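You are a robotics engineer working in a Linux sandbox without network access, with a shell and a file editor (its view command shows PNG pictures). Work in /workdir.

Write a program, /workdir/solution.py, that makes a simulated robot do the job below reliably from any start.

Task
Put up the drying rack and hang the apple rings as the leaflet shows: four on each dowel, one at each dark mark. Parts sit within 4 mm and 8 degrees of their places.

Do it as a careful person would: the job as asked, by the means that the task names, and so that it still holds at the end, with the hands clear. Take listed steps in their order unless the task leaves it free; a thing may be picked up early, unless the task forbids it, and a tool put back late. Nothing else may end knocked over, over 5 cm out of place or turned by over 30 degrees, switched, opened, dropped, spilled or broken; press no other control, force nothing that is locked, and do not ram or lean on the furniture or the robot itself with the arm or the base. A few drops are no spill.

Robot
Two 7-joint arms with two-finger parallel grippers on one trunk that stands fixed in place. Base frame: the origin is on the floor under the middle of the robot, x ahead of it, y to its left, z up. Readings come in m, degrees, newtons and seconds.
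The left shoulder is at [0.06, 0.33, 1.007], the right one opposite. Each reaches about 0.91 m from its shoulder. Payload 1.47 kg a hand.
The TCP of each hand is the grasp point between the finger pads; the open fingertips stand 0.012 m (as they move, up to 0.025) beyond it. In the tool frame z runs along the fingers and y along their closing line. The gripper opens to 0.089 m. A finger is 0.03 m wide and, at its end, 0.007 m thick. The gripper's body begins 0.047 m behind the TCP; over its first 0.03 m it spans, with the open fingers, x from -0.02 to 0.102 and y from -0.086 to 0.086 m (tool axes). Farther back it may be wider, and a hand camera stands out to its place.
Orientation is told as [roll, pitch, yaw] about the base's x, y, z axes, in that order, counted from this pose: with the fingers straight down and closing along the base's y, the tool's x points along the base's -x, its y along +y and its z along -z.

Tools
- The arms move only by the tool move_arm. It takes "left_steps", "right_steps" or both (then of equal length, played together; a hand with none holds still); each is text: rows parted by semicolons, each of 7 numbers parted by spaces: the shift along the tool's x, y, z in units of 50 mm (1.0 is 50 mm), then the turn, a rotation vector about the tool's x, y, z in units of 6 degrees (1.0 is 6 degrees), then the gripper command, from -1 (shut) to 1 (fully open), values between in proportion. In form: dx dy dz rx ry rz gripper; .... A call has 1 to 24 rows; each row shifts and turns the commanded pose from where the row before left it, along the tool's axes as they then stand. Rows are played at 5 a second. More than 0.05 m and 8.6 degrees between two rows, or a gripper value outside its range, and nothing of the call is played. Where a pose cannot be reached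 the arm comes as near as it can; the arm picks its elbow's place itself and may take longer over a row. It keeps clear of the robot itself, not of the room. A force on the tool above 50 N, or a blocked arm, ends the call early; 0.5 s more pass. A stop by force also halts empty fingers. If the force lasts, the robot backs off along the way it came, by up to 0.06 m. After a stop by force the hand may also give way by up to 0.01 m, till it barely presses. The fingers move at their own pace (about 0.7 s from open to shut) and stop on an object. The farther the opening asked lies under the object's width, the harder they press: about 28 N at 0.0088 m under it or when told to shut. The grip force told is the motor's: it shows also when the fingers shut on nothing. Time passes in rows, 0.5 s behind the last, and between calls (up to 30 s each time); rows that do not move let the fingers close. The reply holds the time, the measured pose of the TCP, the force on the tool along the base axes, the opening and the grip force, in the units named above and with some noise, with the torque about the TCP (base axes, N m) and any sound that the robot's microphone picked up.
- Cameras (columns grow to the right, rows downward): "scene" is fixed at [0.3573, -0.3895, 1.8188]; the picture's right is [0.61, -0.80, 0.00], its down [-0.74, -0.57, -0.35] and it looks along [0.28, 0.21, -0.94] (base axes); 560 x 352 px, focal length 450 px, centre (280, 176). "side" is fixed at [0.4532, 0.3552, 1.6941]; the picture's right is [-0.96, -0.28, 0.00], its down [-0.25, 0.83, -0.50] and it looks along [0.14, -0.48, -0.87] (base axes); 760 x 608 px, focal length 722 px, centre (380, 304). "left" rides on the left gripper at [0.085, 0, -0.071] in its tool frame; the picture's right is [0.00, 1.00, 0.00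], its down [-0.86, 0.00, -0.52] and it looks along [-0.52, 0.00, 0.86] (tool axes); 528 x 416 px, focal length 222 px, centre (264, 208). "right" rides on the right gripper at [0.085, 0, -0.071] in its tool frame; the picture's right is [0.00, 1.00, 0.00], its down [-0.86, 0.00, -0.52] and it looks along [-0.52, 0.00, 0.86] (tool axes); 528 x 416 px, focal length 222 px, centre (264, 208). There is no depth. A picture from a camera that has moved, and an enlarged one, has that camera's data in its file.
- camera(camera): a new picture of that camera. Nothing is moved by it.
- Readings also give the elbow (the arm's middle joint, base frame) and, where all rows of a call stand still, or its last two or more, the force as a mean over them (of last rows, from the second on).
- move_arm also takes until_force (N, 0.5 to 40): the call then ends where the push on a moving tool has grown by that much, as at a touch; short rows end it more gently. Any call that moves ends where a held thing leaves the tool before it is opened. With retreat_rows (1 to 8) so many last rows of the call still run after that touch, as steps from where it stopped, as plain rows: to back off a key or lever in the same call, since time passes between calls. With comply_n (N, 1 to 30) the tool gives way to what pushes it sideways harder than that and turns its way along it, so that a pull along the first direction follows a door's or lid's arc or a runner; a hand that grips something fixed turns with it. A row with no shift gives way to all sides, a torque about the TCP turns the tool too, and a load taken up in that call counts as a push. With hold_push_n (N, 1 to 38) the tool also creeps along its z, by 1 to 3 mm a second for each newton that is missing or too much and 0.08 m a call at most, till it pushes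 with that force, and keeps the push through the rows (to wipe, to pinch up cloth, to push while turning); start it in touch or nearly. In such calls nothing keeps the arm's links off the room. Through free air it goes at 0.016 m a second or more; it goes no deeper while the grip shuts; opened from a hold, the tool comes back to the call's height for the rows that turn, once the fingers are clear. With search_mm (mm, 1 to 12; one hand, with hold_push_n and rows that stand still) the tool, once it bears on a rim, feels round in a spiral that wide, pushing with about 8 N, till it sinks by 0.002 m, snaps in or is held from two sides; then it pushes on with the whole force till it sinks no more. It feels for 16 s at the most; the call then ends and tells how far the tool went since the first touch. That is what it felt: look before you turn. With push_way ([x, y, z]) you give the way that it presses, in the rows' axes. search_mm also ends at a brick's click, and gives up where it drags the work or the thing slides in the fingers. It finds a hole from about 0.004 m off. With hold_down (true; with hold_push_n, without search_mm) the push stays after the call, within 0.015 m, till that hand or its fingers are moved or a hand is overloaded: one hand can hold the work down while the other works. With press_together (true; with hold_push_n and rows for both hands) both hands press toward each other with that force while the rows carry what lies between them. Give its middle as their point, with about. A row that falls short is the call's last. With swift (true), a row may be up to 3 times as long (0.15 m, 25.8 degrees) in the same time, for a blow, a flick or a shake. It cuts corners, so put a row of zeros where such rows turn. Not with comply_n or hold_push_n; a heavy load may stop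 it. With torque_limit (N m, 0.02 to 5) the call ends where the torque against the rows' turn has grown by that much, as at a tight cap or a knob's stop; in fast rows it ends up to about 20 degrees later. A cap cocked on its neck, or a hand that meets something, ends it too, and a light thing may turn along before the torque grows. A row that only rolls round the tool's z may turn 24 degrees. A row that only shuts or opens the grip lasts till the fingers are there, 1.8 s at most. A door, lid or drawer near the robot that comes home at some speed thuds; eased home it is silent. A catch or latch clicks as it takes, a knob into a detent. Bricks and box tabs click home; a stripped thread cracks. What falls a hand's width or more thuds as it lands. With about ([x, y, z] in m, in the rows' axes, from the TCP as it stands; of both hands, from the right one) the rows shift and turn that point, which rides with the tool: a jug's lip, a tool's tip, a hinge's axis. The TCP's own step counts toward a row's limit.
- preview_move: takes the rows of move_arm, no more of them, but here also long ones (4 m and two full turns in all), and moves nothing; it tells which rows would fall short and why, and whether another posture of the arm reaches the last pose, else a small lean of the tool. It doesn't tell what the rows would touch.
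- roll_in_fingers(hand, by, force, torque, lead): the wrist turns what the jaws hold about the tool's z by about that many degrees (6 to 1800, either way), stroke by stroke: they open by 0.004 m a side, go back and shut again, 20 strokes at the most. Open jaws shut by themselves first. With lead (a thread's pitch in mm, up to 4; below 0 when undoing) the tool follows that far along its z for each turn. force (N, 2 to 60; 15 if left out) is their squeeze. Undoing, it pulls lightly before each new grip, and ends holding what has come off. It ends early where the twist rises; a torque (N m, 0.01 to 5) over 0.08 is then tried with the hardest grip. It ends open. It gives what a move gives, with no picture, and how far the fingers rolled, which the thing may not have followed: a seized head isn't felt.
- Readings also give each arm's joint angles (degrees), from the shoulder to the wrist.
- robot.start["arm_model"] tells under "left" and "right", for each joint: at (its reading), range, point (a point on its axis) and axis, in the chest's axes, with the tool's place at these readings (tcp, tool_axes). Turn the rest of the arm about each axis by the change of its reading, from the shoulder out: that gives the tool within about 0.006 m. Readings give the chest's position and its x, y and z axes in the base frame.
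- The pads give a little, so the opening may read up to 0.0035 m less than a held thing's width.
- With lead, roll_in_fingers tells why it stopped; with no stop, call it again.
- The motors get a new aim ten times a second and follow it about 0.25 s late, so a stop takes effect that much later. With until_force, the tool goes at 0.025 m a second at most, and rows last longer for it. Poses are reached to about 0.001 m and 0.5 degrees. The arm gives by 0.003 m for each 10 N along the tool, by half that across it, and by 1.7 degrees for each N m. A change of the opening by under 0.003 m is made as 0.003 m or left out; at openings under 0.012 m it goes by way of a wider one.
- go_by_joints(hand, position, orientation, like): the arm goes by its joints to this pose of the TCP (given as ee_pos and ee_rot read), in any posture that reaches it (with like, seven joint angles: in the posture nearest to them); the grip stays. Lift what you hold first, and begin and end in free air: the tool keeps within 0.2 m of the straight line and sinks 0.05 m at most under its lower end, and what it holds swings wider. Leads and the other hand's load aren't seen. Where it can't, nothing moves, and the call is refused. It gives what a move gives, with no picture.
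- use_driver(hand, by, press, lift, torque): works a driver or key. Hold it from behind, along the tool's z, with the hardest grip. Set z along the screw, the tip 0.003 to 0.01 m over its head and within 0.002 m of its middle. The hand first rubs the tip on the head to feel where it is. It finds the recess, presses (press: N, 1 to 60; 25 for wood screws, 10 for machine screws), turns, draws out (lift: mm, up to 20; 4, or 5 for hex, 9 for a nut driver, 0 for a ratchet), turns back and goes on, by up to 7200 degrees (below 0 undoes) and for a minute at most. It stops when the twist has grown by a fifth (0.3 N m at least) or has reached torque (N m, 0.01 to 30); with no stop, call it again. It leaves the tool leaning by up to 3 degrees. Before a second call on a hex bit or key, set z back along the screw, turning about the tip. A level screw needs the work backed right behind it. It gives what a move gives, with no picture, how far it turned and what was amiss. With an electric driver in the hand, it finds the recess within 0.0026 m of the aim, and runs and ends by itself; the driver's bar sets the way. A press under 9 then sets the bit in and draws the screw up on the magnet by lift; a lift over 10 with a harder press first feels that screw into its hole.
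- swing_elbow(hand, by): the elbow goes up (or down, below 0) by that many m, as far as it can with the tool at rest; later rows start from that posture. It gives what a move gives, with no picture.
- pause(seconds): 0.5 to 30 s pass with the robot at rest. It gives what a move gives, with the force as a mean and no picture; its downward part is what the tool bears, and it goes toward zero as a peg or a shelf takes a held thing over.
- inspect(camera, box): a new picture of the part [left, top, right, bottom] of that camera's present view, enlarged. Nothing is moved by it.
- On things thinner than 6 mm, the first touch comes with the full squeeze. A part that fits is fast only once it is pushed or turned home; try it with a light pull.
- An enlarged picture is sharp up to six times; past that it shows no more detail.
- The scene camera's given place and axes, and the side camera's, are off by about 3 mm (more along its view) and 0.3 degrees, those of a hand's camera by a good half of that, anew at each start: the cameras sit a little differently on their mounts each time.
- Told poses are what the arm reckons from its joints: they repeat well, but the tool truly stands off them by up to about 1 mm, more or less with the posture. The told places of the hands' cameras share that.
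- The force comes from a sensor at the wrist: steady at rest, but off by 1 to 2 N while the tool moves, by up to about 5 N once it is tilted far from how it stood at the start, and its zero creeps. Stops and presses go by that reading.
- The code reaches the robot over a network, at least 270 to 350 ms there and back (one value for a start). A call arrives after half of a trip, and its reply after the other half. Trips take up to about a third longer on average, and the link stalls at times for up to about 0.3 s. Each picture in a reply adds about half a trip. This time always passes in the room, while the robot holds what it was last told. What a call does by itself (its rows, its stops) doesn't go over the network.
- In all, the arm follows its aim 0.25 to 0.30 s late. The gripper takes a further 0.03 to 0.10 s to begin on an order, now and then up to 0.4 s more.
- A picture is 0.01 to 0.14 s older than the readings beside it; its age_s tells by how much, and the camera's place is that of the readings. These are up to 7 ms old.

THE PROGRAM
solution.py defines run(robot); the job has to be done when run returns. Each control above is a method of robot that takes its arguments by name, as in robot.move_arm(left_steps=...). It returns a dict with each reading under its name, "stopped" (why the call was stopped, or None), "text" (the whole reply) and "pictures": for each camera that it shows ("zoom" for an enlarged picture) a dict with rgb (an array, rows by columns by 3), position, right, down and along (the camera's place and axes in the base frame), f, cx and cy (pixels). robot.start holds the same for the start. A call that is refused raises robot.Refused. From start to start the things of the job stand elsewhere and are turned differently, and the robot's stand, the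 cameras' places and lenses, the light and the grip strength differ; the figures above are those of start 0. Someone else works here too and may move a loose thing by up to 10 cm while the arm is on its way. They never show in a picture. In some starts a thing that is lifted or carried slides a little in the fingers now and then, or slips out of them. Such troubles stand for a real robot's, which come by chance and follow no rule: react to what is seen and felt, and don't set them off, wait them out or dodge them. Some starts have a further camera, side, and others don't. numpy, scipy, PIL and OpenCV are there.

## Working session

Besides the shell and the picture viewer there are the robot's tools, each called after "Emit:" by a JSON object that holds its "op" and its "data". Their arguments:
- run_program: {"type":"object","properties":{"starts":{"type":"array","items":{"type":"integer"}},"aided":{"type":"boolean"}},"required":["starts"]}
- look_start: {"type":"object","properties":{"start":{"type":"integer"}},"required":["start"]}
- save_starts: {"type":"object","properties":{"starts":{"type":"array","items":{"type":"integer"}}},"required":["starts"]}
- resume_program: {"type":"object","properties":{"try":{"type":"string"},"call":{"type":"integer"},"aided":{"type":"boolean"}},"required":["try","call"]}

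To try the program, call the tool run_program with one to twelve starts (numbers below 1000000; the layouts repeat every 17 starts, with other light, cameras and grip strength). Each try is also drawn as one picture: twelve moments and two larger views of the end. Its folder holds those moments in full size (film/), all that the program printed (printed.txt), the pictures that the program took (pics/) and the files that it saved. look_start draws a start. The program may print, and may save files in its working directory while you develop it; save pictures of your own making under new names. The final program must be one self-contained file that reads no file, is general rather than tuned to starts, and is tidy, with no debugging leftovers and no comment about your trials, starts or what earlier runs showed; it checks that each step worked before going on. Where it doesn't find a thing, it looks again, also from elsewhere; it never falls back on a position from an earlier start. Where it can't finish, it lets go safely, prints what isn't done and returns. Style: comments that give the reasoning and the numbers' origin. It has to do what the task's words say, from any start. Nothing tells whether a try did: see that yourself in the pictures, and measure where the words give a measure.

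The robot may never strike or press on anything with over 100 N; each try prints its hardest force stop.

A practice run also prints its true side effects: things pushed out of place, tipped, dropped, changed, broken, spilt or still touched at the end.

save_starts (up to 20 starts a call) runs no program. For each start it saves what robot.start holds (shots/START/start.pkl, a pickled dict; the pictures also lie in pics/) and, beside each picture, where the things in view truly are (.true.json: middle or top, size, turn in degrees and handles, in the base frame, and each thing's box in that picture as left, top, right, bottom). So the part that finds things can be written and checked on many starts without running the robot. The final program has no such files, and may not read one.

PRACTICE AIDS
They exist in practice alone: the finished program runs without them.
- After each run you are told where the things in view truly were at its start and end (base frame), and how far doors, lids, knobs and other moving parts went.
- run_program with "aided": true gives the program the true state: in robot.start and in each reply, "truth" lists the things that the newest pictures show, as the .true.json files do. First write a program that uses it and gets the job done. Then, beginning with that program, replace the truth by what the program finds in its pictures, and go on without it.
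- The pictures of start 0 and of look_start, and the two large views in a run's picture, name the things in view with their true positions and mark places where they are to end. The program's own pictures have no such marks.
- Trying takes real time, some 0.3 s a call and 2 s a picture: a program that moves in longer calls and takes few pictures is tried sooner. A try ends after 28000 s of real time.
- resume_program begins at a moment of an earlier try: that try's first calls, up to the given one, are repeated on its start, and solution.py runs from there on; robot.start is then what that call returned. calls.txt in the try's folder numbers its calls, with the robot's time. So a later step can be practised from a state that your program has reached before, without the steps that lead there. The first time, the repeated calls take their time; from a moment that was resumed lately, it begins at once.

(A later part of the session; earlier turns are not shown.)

```bash
cd /workdir && cat src/f_hand.py
```

```text
# ---------------------------------------------------------------- arms and hands

class Arm:
    """The kinematics of one arm. The controller takes the least joint motion that follows the
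    tool, and so does `solve`, so a move can be tried out here before it is made."""
    ELBOW_UP = np.array([[0, 10, 0, 120, 0, bend, 0.0] for bend in (25, -35)])     # wrist bent either way
    THICK = 0.085                   # the links are up to 75 mm thick from their axes

    def __init__(self, start, name):
        model = start['arm_model'][name]
        chest = Pose(start['chest position'], np.array(start['chest axes']).T)
        self.at = np.array(model['at'])
        self.axes = unit(np.array(model['axis']) @ chest.R.T)
        self.points = chest.at(model['point'])
        x, _, z = np.array(model['tool_axes'])
        self.tool = chest * Pose(model['tcp'], frame(z, x))
        self.low, self.high = np.array(model['range']).T + [[8], [-8]]
        self.low[3] = 27            # the elbow is stretched at 23

    def forward(self, q):
        """The tool's pose, and each joint's place and axis."""
        link, points, axes = Pose(np.zeros(3)), [], []
        for axis, point, angle in zip(self.axes, self.points, q - self.at):
            points.append(link.at(point))
            axes.append(link.R @ axis)
            R = turn(axis, angle)
            link = link * Pose(point - R @ point, R)
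        return link * self.tool, np.array(points), np.array(axes)

    def strain(self, q):
        """How far each joint is into the margin at its ends."""
        return np.maximum(0, np.maximum(self.low - q, q - self.high))

    @staticmethod
    def twist(q):
        """How far the rolling joints are turned (they end at 175); a nearly stretched elbow counts alike."""
        return max(np.abs(q[::2]).max(), 200 - 1.5 * q[3])

    def solve(self, pose, q, upright=0):
        """Joints near q for a pose, or None; the first `upright` steps also turn the elbow up."""
        low, high = np.minimum(self.low, q - 0.5), np.maximum(self.high, q + 0.5)     # it may start in the margin
        for i in range(40):
            tool, points, axes = self.forward(q)
            # 0.3 m weighs turns against shifts.
            miss = np.r_[pose.p - tool.p, 0.3 * np.radians(turn_of(pose.R @ tool.R.T))]
            settling = i < upright
            if norm(miss) < 3e-4 and not settling:
                return q
            J = np.vstack([np.cross(axes, tool.p - points).T, 0.3 * axes.T])
            inverse = J.T @ np.linalg.inv(J @ J.T + (1e-5 + 0.1 * miss @ miss) * np.eye(6))
            step = np.degrees(inverse @ miss)
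            if settling:
                wish = -q * [0, 0, 0.5, 0, 0.1, 0, 0]
                step += wish - inverse @ J @ wish
            q = np.clip(q + step * min(1, 20 / np.abs(step).max()), low, high)
        return None

    def upright_postures(self, pose):
        """The elbow-up postures for a pose: the wrist can be bent either way."""
        first = next((q for q in (self.solve(pose, seed, 25) for seed in self.ELBOW_UP) if q is not None), None)
        if first is None:
            return []
        flipped = first * [1, 1, 1, 1, 1, -1, 1]
        flipped[[4, 6]] -= 180 * np.sign(flipped[[4, 6]])
        second = self.solve(pose, np.clip(flipped, self.low, self.high), 25)
        return [first] if second is None or np.abs(second - first).max() < 15 else [first, second]


# One way to do a thing: the hand passes through the stops. `onward()` gives the poses that it must
# be able to reach afterwards, or None if there are none that would do.
Option = collections.namedtuple('Option', 'cost stops part onward', defaults=(None, tuple))


def path_through(stops, length, angle):
    """Poses along the straight lines from stop to stop (the first left out), at most so far apart."""
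    poses = []
    for a, b in zip(stops, stops[1:]):
        distance, turned = a.gap_to(b)
        count = int(max(1, np.ceil(distance / length), np.ceil(turned / angle)))
        poses += [a.toward(b, (i + 1) / count) for i in range(count)]
    return poses


class Hand:
    WIDEST = 0.0888
    CRUISE = 0.875                              # the hung rings reach up to 0.858
    DOWNWARD = 31                               # the tool's tilt at which the camera looks straight down

    def __init__(self, robot, world, name, readings):
        self.robot, self.world, self.name, self.readings = robot, world, name, readings
        self.side = 1 if name == 'left' else -1
        self.arm = Arm(robot.start, name)
        self.other = None
        self.asked = self.WIDEST
        self.load = {}                          # part -> its pose in tool axes; the gripped one first
        self.mount = self.pose.inverse() * told_camera(robot.start['pictures'][name])
        self.skins = {}
        self.failed = []                        # poses at which something went wrong

    # -- readings

    def read(self, key):
        return self.readings[f'{self.name}_{key}']

    @property
    def pose(self):
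        told = Rotation.from_euler('xyz', self.read('ee_rot'), degrees=True).as_matrix()
        return Pose(self.read('ee_pos'), told @ np.diag([-1.0, 1.0, -1.0]))

    @property
    def joints(self):
        return np.array(self.read('joint angles'))

    @property
    def gap(self):
        return self.read('finger_gap')

    @property
    def held(self):
        return next(iter(self.load), None)

    def note(self, reply):
        self.readings.update(reply)
        for hand in (self, self.other):
            for part, grip in hand.load.items():
                part.pose = hand.pose * grip
        return reply

    def carry(self, part):
        """From now on the part rides with the tool, as it lies at present."""
        self.load[part], part.carried = self.pose.inverse() * part.pose, True

    def unload(self, *parts):
        for part in parts or list(self.load):
            self.load.pop(part, None)
            part.carried = False

    def holds_something(self):
        """Fingers that stopped short of what was asked, and press, have something between them."""
        return self.gap > self.asked + (0.004 if self.asked == 0 else 0.0003) and self.read('grasp_force') > 0.5

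    def blocks(self):
        return [b.moved(self.pose) for b in hand_blocks(self.gap)]

    # -- pictures

    def picture(self, raw, reply):
        self.note(reply)
        joints = self.other.arm.forward(self.other.joints)[1]
        links = [Block(Pose((a + b) / 2, frame(b - a, X + 0.01)), [0.06, 0.06, norm(b - a) / 2 + 0.04])
                 for a, b in ((joints[3], joints[4]), (joints[4], joints[6]))]
        return Picture(raw, self.pose * self.mount, self.blocks() + self.other.blocks() + links)

    def look(self, points=None):
        """A picture; with points, one enlarged as far as it still shows them all."""
        if points is None:
            reply = self.robot.camera(camera=self.name)
            return self.picture(reply['pictures'][self.name], reply)
        lens = self.robot.start['pictures'][self.name]
        size = np.array(lens['rgb'].shape[1::-1])
        seen = (self.pose * self.mount).local(points)
        uv = np.clip([lens['cx'], lens['cy']] + lens['f'] * seen[:, :2] / np.maximum(seen[:, 2:], 0.01), 0, size)
        half = size * np.clip(((np.ptp(uv, axis=0) + 30) / size).max(), 0.2, 1) / 2
        middle = np.clip((uv.min(0) + uv.max(0)) / 2, half, size - half)
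        reply = self.robot.inspect(camera=self.name, box=[int(round(v)) for v in (*(middle - half), *(middle + half))])
        return self.picture(reply['pictures']['zoom'], reply)

    def look_at(self, *parts):
        return self.look(np.vstack([p.block().skin(0.05) for p in parts]))

    def measure_grip(self, pictures, play, reach=0.004, starts=()):
        """See how the held part sits. Between the pads it can only slide, and swing about the closing line."""
        world, part, tool = self.world, self.held, self.pose
        riders = {p: part.pose.inverse() * p.pose for p in self.load}
        if not world.measure(part, pictures, play, reach, starts=starts):
            pads, slides = tool.at(fingertip(self.gap) * Z), (0, -0.004, 0.004, -0.008, 0.008)
            slid = [part.pose.turned(turn(tool.R[:, 1], a), pads).shifted(tool.R @ [x, 0, z])
                    for a, x, z in itertools.product(range(-15, 16, 3), slides, slides)]
            if not world.seek(part, pictures, slid, play, reach, needed=0.7):
                return False
        for rider, place in riders.items():
            rider.pose = part.pose * place
            self.carry(rider)
        return True

    def calibrate(self):
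        """Find how the camera really sits on its mount, from where it sees the fingertips."""
        self.open(0.058)
        picture = self.look(self.pose.at([[0.015, s * 0.036, 0.02] for s in (-1, 1)]))
        tips = Fingertips(self.pose, self.gap)
        picture.hands = []
        starts = [tips.pose.shifted(np.array([a, 0, b]) @ picture.axes)
                  for a in (-0.003, -0.0015, 0, 0.0015, 0.003) for b in (-0.003, 0, 0.003)]
        pose, support, _ = best_fit(tips, [picture], [0.003, 0.003, 0.003, 0, 0, 0], 0.003, (), starts)
        if support > 0.8:
            self.mount = self.mount.shifted(-tips.pose.local(pose.p))
        return support > 0.8

    # -- planning

    def skin(self, gap, load):
        key = round(gap, 3)
        if key not in self.skins:
            self.skins[key] = np.vstack([b.skin(0.005 if b.pose.p[2] > -0.03 else 0.012) for b in hand_blocks(key)])
        return np.vstack([self.skins[key], *(Block(grip, p.half, p.disc).skin(0.008) for p, grip in load.items())])

    def room(self, poses, gap=None, ignore=(), load=None):
        """For each pose, how far hand and load stay from things (30 mm at most), and above table and mats."""
        load = self.load if load is None else load
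        skin = self.skin(self.gap if gap is None else gap, load)
        world = self.world
        things = [p.block() for p in world.parts() if p not in load and p not in ignore]
        things += world.rest + self.other.blocks()
        mats = [m.block() for m in world.all(Mat)]
        rooms, heights = [], []
        for pose in poses:
            points = pose.at(skin)
            low, high = points.min(0) - 0.03, points.max(0) + 0.03

            def nearest(blocks):
                for block in blocks:
                    size = np.abs(block.pose.R) @ block.half
                    if np.all(block.pose.p + size > low) and np.all(block.pose.p - size < high):
                        yield block.distance(points).min()
            rooms.append(min([0.03, world.distance_to_tall(points).min(), *nearest(things)]))
            heights.append(min([points[:, 2].min() - TABLE, *nearest(mats)]))
        return np.array(rooms), np.array(heights)

    def arm_room(self, q):
        """How far the axes of elbow, forearm and wrist stay from walls, table and high parts. A part
        only ever meets the wrist's housing, which is 25 mm thinner than the links."""
        joints = self.arm.forward(q)[1]
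        points = np.array([joints[3], (joints[3] + joints[4]) / 2, joints[4], joints[6]])
        high = [p for p in self.world.parts() if p.pose.p[2] > TABLE + 0.03 and p not in self.load]
        near = [p.block().distance(joints[4]) + 0.025 for p in high if norm(p.pose.p - joints[4]) < 0.2]
        return min([self.world.distance_to_tall(points).min(), points[:, 2].min() - TABLE, *near])

    def follow(self, stops, q, steered=True):
        """Poses and joints along straight moves from stop to stop, or None if the arm cannot make
        them: either steered with the elbow up, or as the controller would by itself."""
        needed, allowed = min(Arm.THICK, self.arm_room(q) - 0.002), self.arm.strain(q) + 1
        track = [(stops[0], q)]
        for pose in path_through(stops, 0.04, 6):
            q = self.arm.solve(pose, q, 2 if steered else 0)
            if q is None or self.arm_room(q) < needed or np.any(self.arm.strain(q) > allowed):
                return None
            track.append((pose, q))
        return track

    def postures(self, *stops):
        """Elbow-up joints for the first pose from which the arm can go on through the others,
        each with the worst twist on the way; the least twisted first."""
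        tracks = [self.follow(stops, q) for q in self.arm.upright_postures(stops[0]) if self.arm_room(q) > Arm.THICK]
        return sorted(((max(self.arm.twist(q) for _, q in t), t[0][1]) for t in tracks if t), key=lambda found: found[0])

    def is_free(self, poses, needed):
        for start in range(3):      # every third pose first, so that a blocked way is soon dropped
            rooms, heights = self.room(poses[start::3])
            if np.any(rooms < needed) or np.any(heights < 0.003):
                return False
        return True

    def way_up(self, pose, more):
        """Stops from a pose to where hand and load pass over the finished rack, and that much more.
        Where the arm is stretched, the way leans toward its shoulder."""
        lowest = pose.at(self.skin(self.gap, self.load))[:, 2].min()
        rise = max(0, self.CRUISE - lowest) + more
        outward = (pose.p - self.arm.points[1]) * [1, 1, 0]
        lean = np.clip(norm(outward) - 0.74, 0, 0.06 + more)
        top = pose.shifted(rise * Z - lean * unit(outward))
        return [pose, pose.shifted(min(rise, 0.02) * Z), top] if lean else [pose, top]

    def low_ways(self, goal):
        """Stops of free ways to the goal on straight lines: direct, else level and round what
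        stands between, else as little higher as need be. They never bend toward the table's edge."""
        here = self.pose
        needed = min(0.008, self.room([here, goal])[0].min() - 0.001)
        aside = unit(np.cross(Z, goal.p - here.p + 1e-6 * X))
        ways = [[here, goal]]
        for height in max(here.p[2], goal.p[2]) + np.array([0, 0.015, 0.04, 0.07, 0.1, 0.15]):
            up, over = (p.shifted((height - p.p[2]) * Z) for p in (here, goal))
            bends = [up.toward(over, share).shifted(sign * by * aside)
                     for by, sign, share in itertools.product((0.025, 0.05, 0.09), (1, -1), (0.5, 0.15, 0.85))]
            ways.append([here, up, over, goal])
            ways += [[here, up, bend, over, goal] for bend in bends if bend.p[0] >= min(here.p[0], goal.p[0])]
        return (way for way in ways if self.is_free(path_through(way, 0.012, 5), needed))

    def swing_is_free(self, start, end):
        """Whether the arm can go by its joints, which all turn evenly, from one posture to another."""
        joints = np.linspace(start, end, 3 + int(np.abs(end - start).max() / 3))
        rooms, heights = self.room([self.arm.forward(q)[0] for q in joints])
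        return (rooms.min() >= min(0.018, rooms[0] - 0.002, rooms[-1] - 0.002)
                and heights.min() > max(0.008, min(heights[0], heights[-1], self.CRUISE - TABLE) - 0.012)
                and min(self.arm_room(q) for q in joints) > min(Arm.THICK, self.arm_room(start) - 0.002))

    def hops(self, track):
        """The few places on a track between which the arm can go by its joints."""
        while len(track) > 1:
            start = track[0][1]
            far = next((i for i in range(len(track) - 1, 1, -1)
                        if np.abs(track[i][1] - start).max() < 50 and self.swing_is_free(start, track[i][1])), 1)
            track = track[far:]
            yield track[0]

    def high_way(self, goal, then):
        """A free way up, across by the joints and down: the stops up, the joints, the stops down."""
        here = self.pose
        needed = min(0.012, self.room([here, goal])[0].min() - 0.001)
        for more in (0, 0.03, 0.06, 0.1, 0.15):
            up, down = self.way_up(here, more), self.way_up(goal, more)[::-1]
            track = self.follow(up, self.joints, steered=False)
            if track and self.is_free(path_through(up, 0.015, 5) + path_through(down, 0.015, 5), needed):
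                for _, end in self.postures(*down, *then):
                    if self.swing_is_free(track[-1][1], end):
                        return up, end, down
        return None

    def choose(self, options, gap, ignore=(), load=None):
        """The best of some options, or None. Each millimetre of room up to 12 makes up for a cost
        of 1, a posture near the arm's limits adds up to 5, and so does each like try that failed."""
        best, least = None, np.inf
        for option in sorted(options, key=lambda o: o.cost):
            if option.cost - 12 >= least:
                break
            stops = option.stops
            rooms, heights = self.room([stops[0], *path_through(stops, 0.02, 10)], gap, [option.part, *ignore], load)
            alike = sum(np.all(np.less(stops[-1].gap_to(pose), (0.03, 7))) for pose in self.failed)
            cost = option.cost - 1000 * min(rooms.min(), 0.012) + 5 * alike
            if cost < least and rooms.min() > 0.0015 and heights.min() > 0.0004 and self.postures(*stops):
                onward = option.onward()
                for twist, _ in self.postures(*stops, *onward)[:1] if onward is not None else ():
                    if cost + max(0, twist - 130) / 8 < least:
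                        best, least = option, cost + max(0, twist - 130) / 8
        return best

    # -- moving

    @property
    def home(self):
        return self.viewpoint(-0.17, 0.32)

    def viewpoint(self, ahead, aside, height=0.28):
        """A pose for looking down on the table, from the middle of the work; the elbow keeps off a wall."""
        x, y, _ = self.world.middle + [ahead, self.side * aside, 0]
        return Pose([x, np.clip(y, -0.42, 0.42), TABLE + height], leaning(0, 35))

    def play(self, rows, **options):
        grip = 2 * self.asked / self.WIDEST - 1
        text = '; '.join(' '.join(f'{v:.5f}' for v in (*row, grip)) for row in rows)
        return self.note(self.robot.move_arm(**{f'{self.name}_steps': text}, **options))

    def open(self, gap):
        """Set the opening, and wait for the fingers (0.7 s for the whole way, 5 rows a second)."""
        rows = 2 + int(abs(self.gap - gap) / 0.02)
        self.asked = gap
        return self.play([np.zeros(6)] * rows)

    def move(self, *stops, pace=0.04, guard=None):
        """Go straight from stop to stop, `pace` per row at most, starting and ending each gently.
        With a guard (N), returns False where the tool met that force on the way."""
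        rows, last = [], self.pose
        for start, stop in zip((last, *stops), stops):
            distance, turned = start.gap_to(stop)
            if stop is not stops[-1] and distance < 0.001 and turned < 0.5:
                continue
            count = int(np.ceil(max(distance / pace, turned / min(8, 250 * pace), 0.1) * (1 if guard else np.pi / 2)))
            for i in range(1, count + 1):
                pose = start.toward(stop, i / count if guard else (1 - np.cos(np.pi * i / count)) / 2)
                rows.append((np.r_[last.local(pose.p) / 0.05, turn_of(last.R.T @ pose.R) / 6], stop))
                last = pose
        for i in range(0, len(rows), 24):
            reply = self.play([r[0] for r in rows[i:i + 24]], **({'until_force': guard} if guard else {}))
            if guard and 'as much as was asked' in (reply['stopped'] or ''):
                return False
            self.check(reply)
        if self.pose.gap_to(stops[-1])[0] > 0.006:
            raise Trouble(f'the {self.name} arm fell short')
        return True

    def check(self, reply):
        if self.load and ('left the tool' in (reply['stopped'] or '') or self.gap < 0.004):
            raise Trouble(f'the {self.name} hand lost what it held')
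        if reply['stopped']:
            raise Trouble(f'the {self.name} arm was stopped: {reply["stopped"]}')

    def settle(self, goal, within=0.0005):
        """Joint friction leaves the tool up to 2 mm off; nudge it until the readings agree."""
        for _ in range(4):
            distance, turned = self.pose.gap_to(goal)
            if distance < within and turned < 600 * within:
                return
            self.move(goal, pace=0.01)

    def feel_down(self):
        """Let the arm feel round in a spiral for the hole under what it holds."""
        self.check(self.play([np.zeros(6)] * 2, hold_push_n=10, search_mm=4, push_way=(-Z @ self.pose.R).tolist()))

    def travel(self, goal, then=(), pace=0.04):
        if not self.go(goal, then, pace):
            raise Trouble(f'the {self.name} hand has no free way')

    def go(self, goal, then=(), pace=0.04):
        """Go to a pose through free air, in a posture from which the poses `then` can be reached;
        False if there is no such way.

        A load is carried low, so that it would not fall far. The empty hand makes long ways over
        the top and by the joints, which puts the elbow up again: on straight lines the posture
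        creeps toward the joints' ends.
        """
        distance, turned = self.pose.gap_to(goal)
        direct = self.load or (distance < 0.13 and turned < 25)
        return ((direct and self.go_low(goal, then, pace)) or self.go_high(goal, then)
                or (not direct and self.go_low(goal, then, pace))
                or (not self.load and bool(self.postures(goal, *then)) and self.go_high(self.home, ())
                    and (self.go_high(goal, then) or self.go_low(goal, then, pace))))

    def go_low(self, goal, then, pace):
        for way in itertools.islice(self.low_ways(goal), 4):
            track = self.follow(way, self.joints, steered=False)
            if track and abs(track[-1][1][2]) < max(40, abs(self.joints[2]) + 5) and self.follow([goal, *then], track[-1][1]):
                self.move(*way[1:], pace=pace)
                return True
            # Left to itself the controller would throw the elbow out: set the posture on the way.
            track = self.follow(way, self.joints)
            if track and self.follow([goal, *then], track[-1][1]):
                return all(self.swing(*hop) for hop in self.hops(track))
        return False

    def go_high(self, goal, then):
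        way = self.high_way(goal, then) if len(self.load) < 2 else None        # hung rings must stay level
        if not way:
            return False
        up, joints, (over, *down) = way
        if self.pose.gap_to(up[-1])[0] > 0.003:
            self.move(*up[1:], pace=0.03)
        if not self.swing(over, joints):
            return False
        if over.gap_to(goal)[0] > 0.001:
            self.move(*down, pace=0.03)
        return True

    def swing(self, pose, joints, splits=2):
        told = Rotation.from_matrix(pose.R @ np.diag([-1.0, 1.0, -1.0])).as_euler('xyz', degrees=True)
        try:
            reply = self.robot.go_by_joints(hand=self.name, position=pose.p.tolist(), orientation=told.tolist(),
                                            like=joints.tolist())
        except self.robot.Refused:
            # A long swing that is refused may be granted in halves.
            half = (self.joints + joints) / 2
            return splits > 0 and self.swing(self.arm.forward(half)[0], half, splits - 1) and self.swing(pose, joints, splits - 1)
        self.check(self.note(reply))
        return True

    def raise_elbow(self):
        """From a low posture the elbow would swing out sideways, where a wall may be."""
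        if abs(self.read('elbow')[1]) > 0.43:
            self.note(self.robot.swing_elbow(hand=self.name, by=0.2))

    def make_way(self):
        """Leave the middle of the table to the other hand."""
        if not self.load and (self.side * (self.pose.p - self.world.middle)[1] < 0.2 or self.pose.p[2] < 0.97):
            self.travel(self.home)

    def back_off(self):
        """Leave wherever the empty hand is by the clearest way: up, back along the fingers, or between."""
        here = self.pose
        ways = [here.shifted(0.05 * unit(a * Z - b * here.R[:, 2])) for a, b in ((1, 0), (1, 1), (0, 1))]
        way = max(ways, key=lambda w: np.minimum(self.room(path_through([here, w], 0.005, 5))[0], 0.005).sum())
        self.move(way, pace=0.01, guard=6)

    def grasp(self, part, width=None):
        """Close on a part; False if the fingers did not stop at its width."""
        width = width or part.width
        asked = width - RING_GIVE if type(part) is Ring else 0
        for _ in range(3):
            if not self.open(asked)['stopped']:
                break
            self.open(width + 0.006)            # a touch that flickered has halted the fingers
        if not self.holds_something():
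            self.play([np.zeros(6)] * 2)        # the gripper is at times 0.4 s late
        if self.holds_something() and width - 0.004 < self.gap < width + 0.002:
            self.carry(part)
            return True
        return False

    def still_holds(self):
        """Close again, since a stop halts the fingers, and feel whether the load is between them."""
        gap = self.gap
        self.open(self.asked)
        return self.holds_something() and self.gap > gap - 0.003

    def release(self, gap):
        self.unload()
        self.open(gap)
        if self.gap < gap - 0.003:
            self.play([np.zeros(6)] * 3)
```

```bash
cd /workdir && sed -n 1,340p src/g_job.py
```

```text
# ---------------------------------------------------------------- the job

def up_and_near(along, roll):
    """The direction square to a level axis, rolled from straight up toward the robot."""
    near = unit(np.cross(along, Z))
    near *= -np.sign(near[0])
    return np.cos(np.radians(roll)) * unit(Z - along * along[2]) + np.sin(np.radians(roll)) * near


def from_above(grip):
    return [grip.shifted(0.06 * Z), grip]


class Job:
    GRIP_DEEP = 0.028               # length of dowel between the pads while it is threaded
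    GRIP_SHORT = 0.0115             # ... and when centred: it stands 14 mm out of the post
    LEAN, ROLL = 20, 70             # of the hand that holds a dowel, see end_grip
    RAISED = SLOT_DEEP - DOWEL_R + RING_R + 0.004       # above its bed, a ring passes the post by 4 mm
    # Places to look from (ahead, aside, height), round by round as long as something is missing.
    VIEWPOINTS = (((-0.06, 0.22, 0.28), (-0.19, 0.06, 0.28), (-0.22, 0.32, 0.28)),
                  ((-0.04, 0.36, 0.24), (-0.06, 0.08, 0.24), (-0.24, 0.16, 0.22)),
                  ((-0.14, 0.38, 0.2), (-0.14, 0.2, 0.2), (-0.12, -0.08, 0.3)))

    def __init__(self, robot):
        self.robot, self.world = robot, World()
        readings = dict(robot.start)
        self.left, self.right = self.hands = [Hand(robot, self.world, n, readings) for n in ('left', 'right')]
        self.left.other, self.right.other = self.right, self.left
        self.trued = set()          # the rows that have been set right
        self.faults = None          # what the last look at the whole rack found
        self.setbacks = 0           # troubles since a step last worked

    def hand_on(self, side):
        return self.left if side > 0 else self.right

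    def do(self):
        action = self.look_around
        for _ in range(80):         # the job has 20 steps
            try:
                action()
                if action == self.step:
                    self.setbacks = 0
                action = self.step
            except (Trouble, self.robot.Refused) as trouble:
                print(trouble)
                self.setbacks += 1
                action = self.recover if self.world.table is not None else self.look_around
            if self.faults == [] or self.setbacks > 6:
                break
        self.finish()

    def step(self):
        """Do the next thing in the leaflet's order."""
        world = self.world
        if not world.base:
            raise Trouble('the base is not to be seen')
        for side, row in itertools.product(SIDES, ROWS):
            if not world.post_in(row, side):
                return self.set_post(row, side)
        for row in ROWS:
            if row not in self.trued:
                return self.work_on_row(row, self.hand_on(-row))
        self.look_over_rack()

    def work_on_row(self, row, holder):
        world, threader = self.world, holder.other
        dowel = holder.held or world.dowel_in(row)
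        rings = world.rings_on(dowel, threader.side) if dowel else []
        wanted = len(rings) < len(MARKS) and (threader.load or world.loose(Ring))
        if not holder.load:
            if not dowel:
                return self.take_dowel(holder, row)
            return self.lift_dowel(holder, row) if wanted else self.true_row(holder, row)
        for ring, mark in zip(rings, MARKS):
            place = self.hanging(dowel, threader.side * mark)
            if norm(ring.pose.p - place.p) > 0.008 and not threader.load:       # it slipped on the way in
                self.move_hung_ring(threader, dowel, ring, place.p)
                return self.look_at_hung_ring(threader, row, ring)
        if not wanted:
            return self.lay(holder, row)
        if threader.load or self.take_ring(threader, row, MARKS[len(rings)]):
            self.thread(threader, row, MARKS[len(rings)])

    # -- looking round, and starting afresh after a trouble

    def look_around(self):
        for hand in self.hands:
            hand.raise_elbow()
        for hand in self.hands:
            for aside in (0.3, 0.25, 0.35):
                hand.travel(hand.viewpoint(-0.1, aside))
                if hand.calibrate():
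                    break
        pictures = [hand.look() for hand in self.hands]
        self.world.take_stock(pictures, [Base])
        self.survey(pictures)

    def survey(self, pictures):
        """Let the free hands look over the table until everything is accounted for."""
        for viewpoints in self.VIEWPOINTS:
            for hand in (h for h in self.hands if not h.load):
                hand.other.make_way()
                for viewpoint in viewpoints:
                    if hand.go(hand.viewpoint(*viewpoint)):
                        pictures.append(hand.look())
            self.world.take_stock(pictures)
            if not set(self.world.missing()) - {Mat}:
                break

    def recover(self):
        """Find out what the hands really hold and where everything is now."""
        world = self.world
        self.faults = None
        for hand in sorted(self.hands, key=lambda h: type(h.held) is Dowel):
            part = hand.held
            if type(part) is not Dowel:
                hand.failed.append(hand.pose)
            if part and not hand.still_holds():
                lost = list(hand.load)
                hand.release(part.opening)
                hand.back_off()
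                world.forget(*lost)
            elif part and part in world.placed():
                hand.release(hand.gap + 0.012)
                hand.back_off()
            elif not part and hand.pose.p[2] < Hand.CRUISE + 0.03:
                hand.open(min(max(hand.gap + 0.01, hand.asked), Hand.WIDEST))
                hand.back_off()
        self.survey([hand.look() for hand in self.hands])
        for hand in self.hands:
            if type(hand.held) is Dowel:
                for ring in world.rings_on(hand.held):
                    hand.carry(ring)
            elif hand.held and self.setbacks in (2, 4):     # this grip leads nowhere
                self.set_down(hand)
        self.trued &= {row for row in ROWS if world.base and world.dowel_in(row)
                       and len(world.rings_on(world.dowel_in(row))) == len(MARKS)}

    def finish(self):
        """Put down what is still held, take the hands away and tell what is not done."""
        for hand in sorted(self.hands, key=lambda h: type(h.held) is Dowel):
            try:
                if type(hand.held) is Dowel:
                    self.lay(hand, -hand.side)
                elif hand.held:
                    self.set_down(hand)
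            except (Trouble, self.robot.Refused):
                hand.move(hand.pose.shifted(-0.12 * Z), guard=3) if hand.load else None
                hand.release(Hand.WIDEST / 2 + hand.gap / 2)
                hand.back_off()
            hand.go(hand.home)
        if self.faults != []:
            print('not done:', '; '.join(self.faults or self.missing_in_rack() or ['the rack is not checked']))

    def missing_in_rack(self):
        world, names = self.world, {1: 'far', -1: 'near'}
        if not world.base:
            return ['the base was not found']
        found = [f'a {names[row]} post is missing' for row in ROWS for side in SIDES if not world.post_in(row, side)]
        for row in ROWS:
            dowel = world.dowel_in(row)
            if not dowel or len(world.rings_on(dowel)) < len(MARKS):
                found.append(f'the {names[row]} dowel ' + ('lacks rings' if dowel else 'is not in its forks'))
        return found

    def find_base_again(self, pictures):
        world = self.world
        if world.in_sight(world.base, pictures) and not world.measure(world.base, pictures, [0.003, 0.003, 0.0005, 0, 0, 1]):
            raise Trouble('the base is not where it was')

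    # -- taking and putting down

    def pick(self, hand, parts, grips):
        """Take one of some parts of a kind by the best of its `grips(part)`; False if none will do."""
        hand.other.make_way()
        choice = parts and hand.choose([o for part in parts for o in grips(part)], parts[0].opening)
        if not choice:
            return False
        part = choice.part
        hand.open(part.opening)
        hand.travel(choice.stops[0], then=[*choice.stops[1:], *choice.onward()])
        self.look_closely(hand, part)
        # That choice was made from afar. Make it anew, keeping the hand's turn if that can be.
        choice = hand.choose([o._replace(cost=o.cost + hand.pose.gap_to(o.stops[0])[1]) for o in grips(part)], part.opening)
        if not choice:
            return self.pick(hand, [p for p in parts if p is not part], grips)
        above, grip = choice.stops
        if hand.pose.gap_to(above)[1] > 8:
            hand.travel(above, then=[grip, *choice.onward()])
        hand.move(grip.shifted(0.022 * Z))
        hand.settle(grip.shifted(0.022 * Z), 0.001)
        if not hand.move(grip, guard=3.5) and hand.pose.gap_to(grip)[0] > 0.003:
            raise Trouble('the hand met something on its way down')
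        if type(part) is not Ring:
            hand.settle(grip, 0.0008)
        # The pads draw the part to their middle, and square a post.
        lying = hand.pose.inverse() * part.pose
        if type(part) is Post:
            lying.R = frame(lying.R[:, 2] * [1, 0, 1], np.cross(lying.R[:, 2], Y) * np.sign(np.cross(lying.R[:, 2], Y) @ lying.R[:, 0])
                            if abs(lying.R[1, 1]) > 0.7 else Y * np.sign(lying.R[1, 0]))
        if type(part) is not Dowel:
            part.pose = hand.pose * Pose(lying.p * [1, 0, 1], lying.R)
        riders = self.world.rings_on(part) if type(part) is Dowel else []
        if not hand.grasp(part):
            raise Trouble('the fingers missed')
        for ring in riders:
            hand.carry(ring)
        hand.move(hand.pose.shifted({Post: 0.012, Ring: 0.02, Dowel: 0.025}[type(part)] * Z), pace=0.01)
        return True

    def look_closely(self, hand, part):
        """Measure a loose part from just above. One picture tells its height poorly, so it is set on the ground."""
        world, pictures = self.world, [hand.look_at(part)]
        play = np.array(part.play) * 0.7
        level = part.pose.R[2] ** 2
        for height in (0.001, 0.0003):
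            play[:3] = np.minimum(play[:3], height * level + 0.004 * (1 - level))
            if type(part) is Dowel:
                play[3:] = 0, 0, 1
            if not world.seek(part, pictures, part.twins(), play):
                world.forget(part)
                raise Trouble('a part is not where it was')
            world.ground(part)

    def fetch(self, hand, kind, grips):
        """Take a part that lies awkwardly by any grip, and put it down properly for a hand."""
        for taker in (hand, hand.other):
            if not taker.load and self.pick(taker, self.world.loose(kind), grips):
                return self.set_down(taker, hand.side)
        raise Trouble(f'no {kind.__name__.lower()} can be taken')

    def set_down(self, hand, side=None):
        """Stand a post up, or lay a ring flat, on a clear and even spot beside the rack."""
        world, part = self.world, hand.held
        hand.measure_grip([hand.look_at(part)], [0.001, 0.001, 0.001, 2, 2, 2])
        held = hand.load[part]
        up = held.R[:, 2] if type(part) is Post else pointing(held.R[:, 2], -Z)

        def options():
            for x, y in itertools.product(np.arange(-0.16, 0.05, 0.025), np.arange(0.18, 0.35, 0.025)):
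                spot = (world.middle + [x, (side or hand.side) * y, 0]) * [1, 1, 0] + (TABLE + 0.003) * Z
                on_mat = min([1, *(np.abs(m.pose.local(spot)[:2]).max() - MAT_HALF[0] for m in world.all(Mat))])
                clear = min([0.06, *(b.distance(spot) - part.half[0] for b in world.others(part) + world.rest)])
                if abs(on_mat) > part.half[0] + 0.006 and clear > 0.015:
                    for heading in range(-180, 180, 30):
                        R = turn(Z, heading) @ frame(up, Z + 0.3 * X).T
                        tool = placing(held.p, R, spot + (part.half[2] + 2 * MAT_HALF[2] * (on_mat < 0)) * Z)
                        if type(part) is Ring or abs((R @ held.R)[1, 1]) > 0.8:        # the slot as in the rack
                            yield Option(abs(heading) / 30 - 200 * clear + 20 * norm(tool.p - hand.pose.p),
                                         [tool.shifted(0.025 * Z), tool])
        choice = hand.choose(options(), part.opening)
        if not choice:
            raise Trouble('there is no room to put a part down')
        above, tool = choice.stops
        hand.travel(above, then=[tool], pace=0.02)
        hand.move(tool.shifted(-0.006 * Z), pace=0.003, guard=2.5)
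        hand.release(part.opening)
        world.ground(part)
        hand.back_off()

    # -- posts

    def seated_tool(self, grip, seat):
        """The tool's pose when the post that it holds so is in its seat, with the hand on the near side."""
        tools = [seat * Pose(np.zeros(3), turn(Z, a)) * grip.inverse() for a in (0, 180)]
        return max(tools, key=lambda tool: tool.R[:, 2] @ seat.R[:, 0])

    def set_post(self, row, side):
        world, hand = self.world, self.hand_on(side)
        seat = world.base.seat(row, side)

        def grips(post):
            """Pads on the two slotted faces, 13 mm under the top; tilted, the arm reaches the far sockets."""
            heading = heading_of(pointing(post.pose.R[:, 0], X))
            aside = side * world.base.pose.local(post.pose.p)[1]
            for tilt in (35, 42, 28, 21, 50) if post.upright else ():
                grip = placing([-0.003, 0, 0.012], leaning(heading, tilt), post.pose.at((POST_HALF[2] - 0.013) * Z))
                tool = self.seated_tool(grip.inverse() * post.pose, seat)
                for twist, _ in hand.postures(*from_above(grip), tool.shifted(0.03 * Z), tool)[:1]:
                    # The inner post first: it would stand in the way of the outer one.
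                    cost = abs(tilt - 35) / 5 + max(0, twist - 70) / 10 + 100 * (aside < 0) + 50 * abs(aside)
                    yield Option(cost, from_above(grip), post, lambda tool=tool: [tool.shifted(0.03 * Z), tool])

        def any_grips(post):
            """Also for a fallen one: 25 mm under its top, the pads' corner 7 mm past its axis."""
            for roll, tilt in itertools.product((0, 90, 180, 270), (55, -55, 70, -70, 40)):
                R = post.pose.R @ leaning(roll, tilt)
                across = post.pose.R @ turn(Z, roll) @ X * np.sign(tilt)
                grip = placing([0.015 * np.sign(R[:, 0] @ across), 0, fingertip(post.width)], R,
                               post.pose.at((POST_HALF[2] - 0.03) * Z) + 0.007 * across)
                if R[2, 2] < -0.5:
                    yield Option(abs(tilt - 55) / 30 + 20 * post.upright + 50 * norm(post.pose.p - seat.p), from_above(grip), post)
        if hand.other.load:
            self.set_down(hand.other)
        elif hand.load or self.pick(hand, [p for p in world.loose(Post) if self.is_for(p, side)], grips):
            self.insert(hand, row, side)
        else:
            self.fetch(hand, Post, any_grips)

    def is_for(self, part, side):
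        return side * (part.pose.p - self.world.middle)[1] > -0.3

    def insert(self, hand, row, side):
        world, post = self.world, hand.held

        def tool(height):
            return self.seated_tool(hand.load[post], world.base.seat(row, side)).shifted(height * Z)
        hand.travel(tool(SOCKET_DEEP + 0.012), then=[tool(0)], pace=0.02)
        for attempt in range(3):
            if not hand.measure_grip([hand.look_at(post)], [0.002, 0.0003, 0.001, 0.2, 2, 0.2]):
                raise Trouble('the post sits badly in the fingers')
            self.find_base_again([hand.look(world.base.seat(row, side).at([[0.05, -0.06, -0.03], [-0.09, 0.06, -0.03]]))])
            hand.move(tool(SOCKET_DEEP + 0.005), pace=0.01)
            hand.settle(tool(SOCKET_DEEP + 0.005))
            hand.move(tool(-0.006), pace=0.003, guard=5)
            if attempt and not world.post_in(row, side):
                hand.feel_down()
            if world.post_in(row, side):
                break
            hand.move(tool(SOCKET_DEEP + 0.012), pace=0.01)
        else:
            raise Trouble('the post does not go in')
        hand.release(post.opening)
        post.pose = world.base.seat(row, side)
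        hand.move(hand.pose.shifted(0.06 * Z), pace=0.02)
        if not world.measure(post, [hand.look_at(post)], [0.001, 0.001, 0.001, 1, 1, 2]):
            world.forget(post)
            raise Trouble('the post is not in its socket')

    # -- dowels

    def end_grip(self, dowel_pose, side, deep, roll, sunk=0.002):
        """The tool's pose with the last `deep` of the dowel's end on that side between the pads.

        The hand leans away from the rings, to leave room for the other one and for the posts.
        Rolled toward the robot, its pads lie above and below the dowel: they then bear the rings'
        lever by pressure, while friction alone lets the dowel sag at about 0.07 N m (four rings).
        """
        inward = pointing(dowel_pose.R[:, 1], -side * Y)
        out = up_and_near(inward, roll)
```

```bash
cd /workdir && sed -n 341,700p src/g_job.py
```

```text
        R = frame(np.sin(np.radians(self.LEAN)) * inward - np.cos(np.radians(self.LEAN)) * out, inward)
        corner = dowel_pose.p + (deep - DOWEL_HALF) * inward - sunk * out
        return placing([0.015, 0, fingertip(2 * DOWEL_R)], R, corner)

    def over_bed(self, holder, row, height):
        """A dowel's place over its forks, still 16 mm toward the holder, whose pads cover that much too much of it."""
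        return self.world.base.bed(row) * Pose([0, holder.side * (self.GRIP_DEEP - self.GRIP_SHORT), height])

    def holding_at(self, holder, grip, place, roll=ROLL):
        """The pose of a hand that holds a dowel so and has it at a place, rolled toward the robot."""
        along = pointing(grip.R[:, 1], X)
        inward = pointing(place.R[:, 1], -holder.side * Y)
        return placing(grip.p, frame(inward, up_and_near(inward, roll)) @ frame(along, -Z).T, place.p)

    def hanging(self, dowel, toward_left):
        along = pointing(dowel.pose.R[:, 1], Y)
        return Pose(dowel.pose.p + toward_left * along - HANG * Z, frame(along, Z))

    def take_dowel(self, holder, row):
        def grips(dowel):
            for roll, sunk in itertools.product((0, 10, 20, 30), (0.002, 0.0005)):
                grip = self.end_grip(dowel.pose, holder.side, self.GRIP_DEEP, roll, sunk)
                # The farther one first, so that none is carried over the other.
                yield Option(abs(roll - 10) / 10 + (sunk < 0.002) * 2 - 300 * dowel.pose.p[0], from_above(grip), dowel,
                             lambda grip=grip: self.dowel_way(holder, grip.inverse() * dowel.pose, row))
        if holder.other.load:
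            return self.set_down(holder.other)
        if not self.pick(holder, self.world.loose(Dowel), grips):
            raise Trouble('no dowel can be taken')
        stops = self.dowel_way(holder, holder.load[holder.held], row)
        for i, stop in enumerate(stops[:-1]):
            if not holder.go(stop, then=stops[i + 1:], pace=0.02) and i == 2:
                raise Trouble('the dowel cannot be brought to its forks')

    def dowel_way(self, holder, grip, row):
        """Low to the rack, up in front of the near posts, over them to its own, and down."""
        before = self.over_bed(holder, -1, 0) * Pose(-0.03 * X)
        return [*(self.holding_at(holder, grip, before.shifted(h * Z), 20) for h in (-0.03, 0.025)),
                *(self.holding_at(holder, grip, self.over_bed(holder, row, h)) for h in (self.RAISED, 0))]

    def present(self, holder, row, pictures=()):
        """See how the dowel sits in the fingers, and hold it level over its forks."""
        dowel = holder.held
        swung = [dowel.pose.turned(turn(holder.pose.R[:, 1], a), holder.pose.p) for a in (-4, -2, 2, 4)]
        if not holder.measure_grip([holder.look_at(dowel), *pictures], [0.003, 0.003, 0.003, 1.5, 0, 1.5], 0.006, swung):
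            raise Trouble('the dowel sits badly in the fingers')
        station = self.holding_at(holder, holder.load[dowel], self.over_bed(holder, row, self.RAISED))
        ends = [[0, s * DOWEL_HALF, 0] for s in SIDES]
        if norm(dowel.pose.at(ends) - (station * holder.load[dowel]).at(ends)).max() > 0.0015:
            holder.travel(station, pace=0.008)

    def lay(self, holder, row):
        world, viewer, dowel = self.world, holder.other, holder.held

        def tool(height):
            return self.holding_at(holder, holder.load[dowel], self.over_bed(holder, row, height))
        self.overlook(viewer)
        picture = viewer.look_at(world.base, dowel)
        self.find_base_again([picture])
        self.present(holder, row, [picture])
        holder.move(tool(0.013), pace=0.008)
        holder.settle(tool(0.013))
        holder.move(tool(0.0005), pace=0.002, guard=3)
        if not world.dowel_in(row):
            holder.move(tool(self.RAISED), pace=0.008)
            raise Trouble('the dowel does not go into the forks')
        holder.release(dowel.opening)
        holder.move(holder.pose.shifted(0.04 * holder.side * world.base.pose.R[:, 1]), pace=0.015)

    def shift_of(self, row):
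        return self.world.base.bed(row).local(self.world.dowel_in(row).pose.p)[1]

    def grip_in_forks(self, hand, row, deep):
        """Come in from the side and take a dowel's end where it stands out of its post."""
        dowel = self.world.dowel_in(row)
        # 1 mm high, so that the closing fingers lift the dowel rather than press on the post.
        grip = self.end_grip(dowel.pose, hand.side, deep, self.ROLL, 0.004).shifted(0.001 * Z)
        aside = grip.shifted((deep + 0.014) * hand.side * self.world.base.pose.R[:, 1])
        hand.open(dowel.opening)
        hand.travel(aside, then=[grip])
        hand.settle(aside)
        if not hand.move(grip, pace=0.004, guard=3) and hand.pose.gap_to(grip)[0] > 0.003:
            raise Trouble('the hand met something on its way to the dowel')
        hand.settle(grip)
        if not hand.grasp(dowel):
            raise Trouble('the fingers missed the dowel')
        for ring in self.world.rings_on(dowel):
            hand.carry(ring)
        return grip

    def shift_dowel(self, holder, row, goal):
        """Carry a dowel along in its forks by its very end. Slid instead, it would drag the loose posts askew."""
        along, shift = self.world.base.pose.R[:, 1], self.shift_of(row)
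        hand = holder if min(holder.side * shift, holder.side * goal) > -0.004 else holder.other
        grip = self.grip_in_forks(hand, row, self.GRIP_SHORT + min(0, hand.side * shift, hand.side * goal * (hand is holder)))
        there = grip.shifted(((goal if hand is holder else 0) - shift) * along)
        hand.move(grip.shifted(0.002 * Z), there.shifted(0.002 * Z), pace=0.004)
        hand.settle(there.shifted(0.002 * Z))
        hand.move(there.shifted(-0.0005 * Z), pace=0.002, guard=3)
        hand.release(Dowel.opening)
        hand.move(hand.pose.shifted(0.03 * hand.side * along), pace=0.015)

    def lift_dowel(self, holder, row):
        """Take a dowel out of its forks again, to thread the rings that it lacks."""
        if holder.other.load:
            return self.set_down(holder.other)
        self.inspect_row(holder.other, row)
        goal = holder.side * (self.GRIP_DEEP - self.GRIP_SHORT)
        if abs(self.shift_of(row) - goal) > 0.002:
            return self.shift_dowel(holder, row, goal)
        self.grip_in_forks(holder, row, self.GRIP_DEEP)
        holder.move(holder.pose.shifted(self.RAISED * Z), pace=0.006)

    # -- rings

    def ring_grip(self, ring, up, heading, tilt, sunk):
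        """Across the ring, with the pads' lowest corner `sunk` under its middle plane; at a steep
        tilt that corner is just past its centre."""
        axes = frame(up, X + 0.01 * Y) @ turn(Z, heading)
        corner = ring.pose.p + axes @ [0.0015 - 0.014 * max(0, 1 - tilt / 45), 0, -sunk]
        return placing([-0.015, 0, fingertip(ring.width)], axes @ leaning(0, tilt), corner)

    def take_ring(self, hand, row, mark):
        """False if a ring first had to be put where it can be taken."""
        world = self.world

        def farness(ring):
            return 100 * norm(ring.pose.p - self.turning_place(hand))

        def onward(ring, grip):
            held = grip.inverse() * ring.pose
            stops = self.threading(hand, ring, held, row, mark)
            return stops and [self.ring_level(hand, held), *stops]

        def grips(ring):
            """The steep tilt lets the dowel pass the camera later on."""
            for heading, tilt, sunk in itertools.product(range(-75, 76, 15), (57, 52, 46), (0.003, 0.001)):
                grip = self.ring_grip(ring, pointing(ring.pose.R[:, 2], Z), heading, tilt, sunk)
                cost = farness(ring) + abs(heading + 15 * hand.side) / 20 + (57 - tilt) / 3 + 4 * (sunk < 0.003)
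                yield Option(cost, from_above(grip), ring, lambda grip=grip: onward(ring, grip))

        def any_grips(ring):
            for face, heading, tilt in itertools.product((1, -1), range(-180, 180, 15), (0, 20, 35, 50)):
                grip = self.ring_grip(ring, face * ring.pose.R[:, 2], heading, tilt, 0.003)
                if grip.R[2, 2] < -0.5:
                    yield Option(farness(ring) - 2 * grip.R[0, 0], from_above(grip), ring)
        if not self.pick(hand, [r for r in world.loose(Ring) if self.is_for(r, hand.side)], grips):
            self.fetch(hand, Ring, any_grips)
            return False
        held = hand.load[hand.held]
        hand.go(self.ring_level(hand, held), then=self.threading(hand, hand.held, held, row, mark) or (), pace=0.025)
        return True

    def turning_place(self, hand):
        """Where a ring is turned upright: beside the rack, low, and far from the table's edge."""
        return self.world.base.pose.at([0, hand.side * 0.21, 0.045])

    def ring_level(self, hand, held):
        heading = heading_of(self.world.base.pose.R[:, 0]) - 15 * hand.side
        R = turn(Z, heading) @ frame(pointing(held.R[:, 2], X), Z).T
        return placing(held.p, R, self.turning_place(hand) - 0.018 * Z)

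    def threading(self, hand, ring, held, row, mark):
        """The stops by which a ring, held so, is slid over the free tip to a mark (counted toward
        that tip), or None."""
        dowel = hand.other.held
        out = pointing(dowel.pose.R[:, 1], hand.side * Y)
        axis = pointing(held.R[:, 2], X)
        options = []
        for roll, skew in itertools.product((0, 15, 30, 45), (0, 4, 8, 12)):
            # Tipping the ring a little takes the camera off the dowel's line; it swings back by its weight.
            R = turn(unit(np.cross(out, Z)), skew) @ frame(out, up_and_near(out, roll)) @ frame(axis, -Z).T
            # The top of the hole is where it will hang.
            at_mark = placing(held.p, R, dowel.pose.p + (mark + HOLE_R * np.sin(np.radians(skew))) * out)
            options.append(Option(abs(roll - 15) / 15 + skew / 2, [
                placing(held.p, R, self.turning_place(hand)), at_mark.shifted((DOWEL_HALF + 0.025 - mark) * out),
                at_mark, at_mark.shifted(-(HANG - 0.003) * Z), at_mark * Pose(-0.07 * Z)], ring))
        choice = hand.choose(options, ring.opening, load={})
        return choice and choice.stops

    def thread(self, hand, row, mark):
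        holder, ring = hand.other, hand.held

        def plan():
            stops = self.threading(hand, ring, hand.load[ring], row, mark)
            if not stops:
                raise Trouble('the ring cannot be brought to the dowel')
            return stops
        if not self.threading(hand, ring, hand.load[ring], row, mark):
            self.present(holder, row)
        stops = plan()
        if hand.pose.gap_to(stops[1])[1] > 30:
            hand.go(stops[0], then=stops[1:], pace=0.025)
        hand.travel(stops[1], then=stops[2:], pace=0.02)
        if not hand.measure_grip([hand.look_at(ring)], [0.002, 0.002, 0.00015, 5, 5, 0]):
            raise Trouble('the ring sits badly in the fingers')
        self.present(holder, row)
        _, before_tip, at_mark, lowered, away = plan()
        hand.settle(before_tip, 0.001)
        hand.move(at_mark, pace=0.018)
        hand.settle(at_mark, 0.0007)
        hand.move(lowered, pace=0.004)
        hand.release(ring.opening)
        ring.pose = self.hanging(holder.held, hand.side * mark)
        holder.carry(ring)
        hand.move(away, pace=0.02)
        self.look_at_hung_ring(hand, row, ring)

    def look_at_hung_ring(self, hand, row, ring):
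        holder = hand.other
        picture = hand.look_at(ring, holder.held)
        seen = self.world.measure(ring, [picture], [0.001, 0.001, 0.003, 4, 2, 0])
        if not seen:
            holder.unload(ring)
            self.world.forget(ring)
            raise Trouble('the ring does not hang where it should')
        axial = pointing(holder.held.pose.R[:, 1], Y) @ (ring.pose.p - holder.held.pose.p)
        ring.pose = Pose(self.hanging(holder.held, axial).p, ring.pose.R)
        holder.carry(ring)
        self.present(holder, row, [picture])

    def move_hung_ring(self, hand, dowel, ring, place):
        """Nip a hung ring's top between its faces, which squares it, and carry it along to a place."""
        along = pointing(dowel.pose.R[:, 1], Y)
        under = dowel.pose.at(dowel.pose.local(ring.pose.p)[1] * Y)
        shift = along * ((place - under) @ along)

        def grips():
            for tilt in (30, 40, 20, 50):
                # The fingertips stay 6 mm from the dowel.
                grip = placing([0, 0, fingertip(2 * RING_HALF) + DOWEL_R + 0.006], leaning(heading_of(along) - 90, tilt), under)
                yield Option(abs(tilt - 30) / 10, [grip * Pose(-0.05 * Z), grip, grip.shifted(shift)], ring)
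        hand.other.make_way()
        choice = hand.choose(grips(), 0.026)
        if not choice:
            raise Trouble('a hung ring cannot be reached')
        above, grip, goal = choice.stops
        hand.open(0.026)
        hand.travel(above, then=[grip, goal])
        hand.settle(above, 0.001)
        if not hand.move(grip, guard=3):
            raise Trouble('the hand met something on its way to the hung ring')
        hand.other.unload(ring)
        if not hand.grasp(ring, 2 * RING_HALF):
            raise Trouble('the fingers missed the hung ring')
        hand.move(grip.shifted(0.002 * Z), goal.shifted(0.002 * Z), pace=0.004)
        hand.settle(goal.shifted(0.0005 * Z))
        hand.release(0.02)
        ring.pose = Pose(under + shift - HANG * Z, frame(along, Z))
        hand.move(hand.pose * Pose(-0.05 * Z), pace=0.015)

    # -- truing and checking

    def overlook(self, hand):
        """Bring a hand's camera over the rack."""
        base = self.world.base.pose
        if abs(base.local(hand.other.pose.p)[1]) < 0.1:
            hand.other.make_way()
        for near, aside in ((0, 0.02), (0.03, 0.05), (0.06, 0.1)):
            R = leaning(heading_of(base.R[:, 0]), hand.DOWNWARD + 8)
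            goal = placing(hand.mount.p, R, base.at([-0.02 - near, hand.side * aside, 0.31]))
            if hand.pose.gap_to(goal)[0] < 0.005 or (hand.postures(goal) and hand.go(goal)):
                return
        raise Trouble('the rack cannot be looked at')

    def inspect_row(self, viewer, row):
        world, dowel = self.world, self.world.dowel_in(row)
        rings = world.rings_on(dowel)
        self.overlook(viewer)
        pictures = [viewer.look_at(world.base, dowel)]
        self.find_base_again(pictures)
        bed = world.base.bed(row)
        dowel.pose = bed * Pose(bed.local(dowel.pose.p)[1] * Y)
        if not world.measure(dowel, pictures, [0.001, 0.004, 0.0003, 0, 0, 0.5], 0.006):
            world.forget(dowel)
            raise Trouble('the dowel is not in the forks')
        for ring in rings:
            ring.pose = self.hanging(dowel, dowel.pose.local(ring.pose.p)[1])
            askew = [ring.pose.turned(turn(Z, a), ring.pose.p) for a in (-20, -10, 10, 20)]
            if not world.measure(ring, pictures, [0.0003, 0.001, 0.004, 8, 1, 0], 0.006, starts=askew):
                world.forget(ring)
                raise Trouble('a ring is not where it was hung')

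    def rings_off(self, row, share):
        """The rings that are off by more than a share of the 4 mm and 8 degrees allowed, with their places."""
        bed, found = self.world.base.bed(row), []
        for ring, mark in zip(self.world.rings_on(self.world.dowel_in(row), -row), MARKS):
            place = bed.at([0, -row * mark + self.shift_of(row) / 2, -HANG])     # between the mark and where it should be
            turned = angle_between(pointing(ring.pose.R[:, 2], Y), bed.R[:, 1])
            if norm(ring.pose.p - place) > share * 0.004 or turned > share * 8:
                found.append((ring, place))
        return found

    def true_row(self, holder, row):
        """Centre the dowel, and set right each ring that is off by half of what is allowed."""
        for _ in range(4):
            self.inspect_row(holder.other, row)
            if abs(self.shift_of(row)) > 0.0015:
                self.shift_dowel(holder, row, 0)
            elif self.rings_off(row, 0.5):
                for ring, place in self.rings_off(row, 0.5):
                    self.move_hung_ring(self.hand_on((place - self.world.middle)[1]), self.world.dowel_in(row), ring, place)
            else:
                break
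        self.trued.add(row)

    def look_over_rack(self):
        """The last check, with the hands off the work."""
        world = self.world
        self.faults = self.missing_in_rack()
        self.left.make_way()
        for row in ROWS:
            self.inspect_row(self.right, row)
            if abs(self.shift_of(row)) > 0.003 or self.rings_off(row, 0.8):
                self.trued.discard(row)
                self.faults.append('a dowel or ring is not quite in its place')
        if world.missing() not in ([], [Mat]):
            raise Trouble('a part is missing')


def run(robot):
    Job(robot).do()
```

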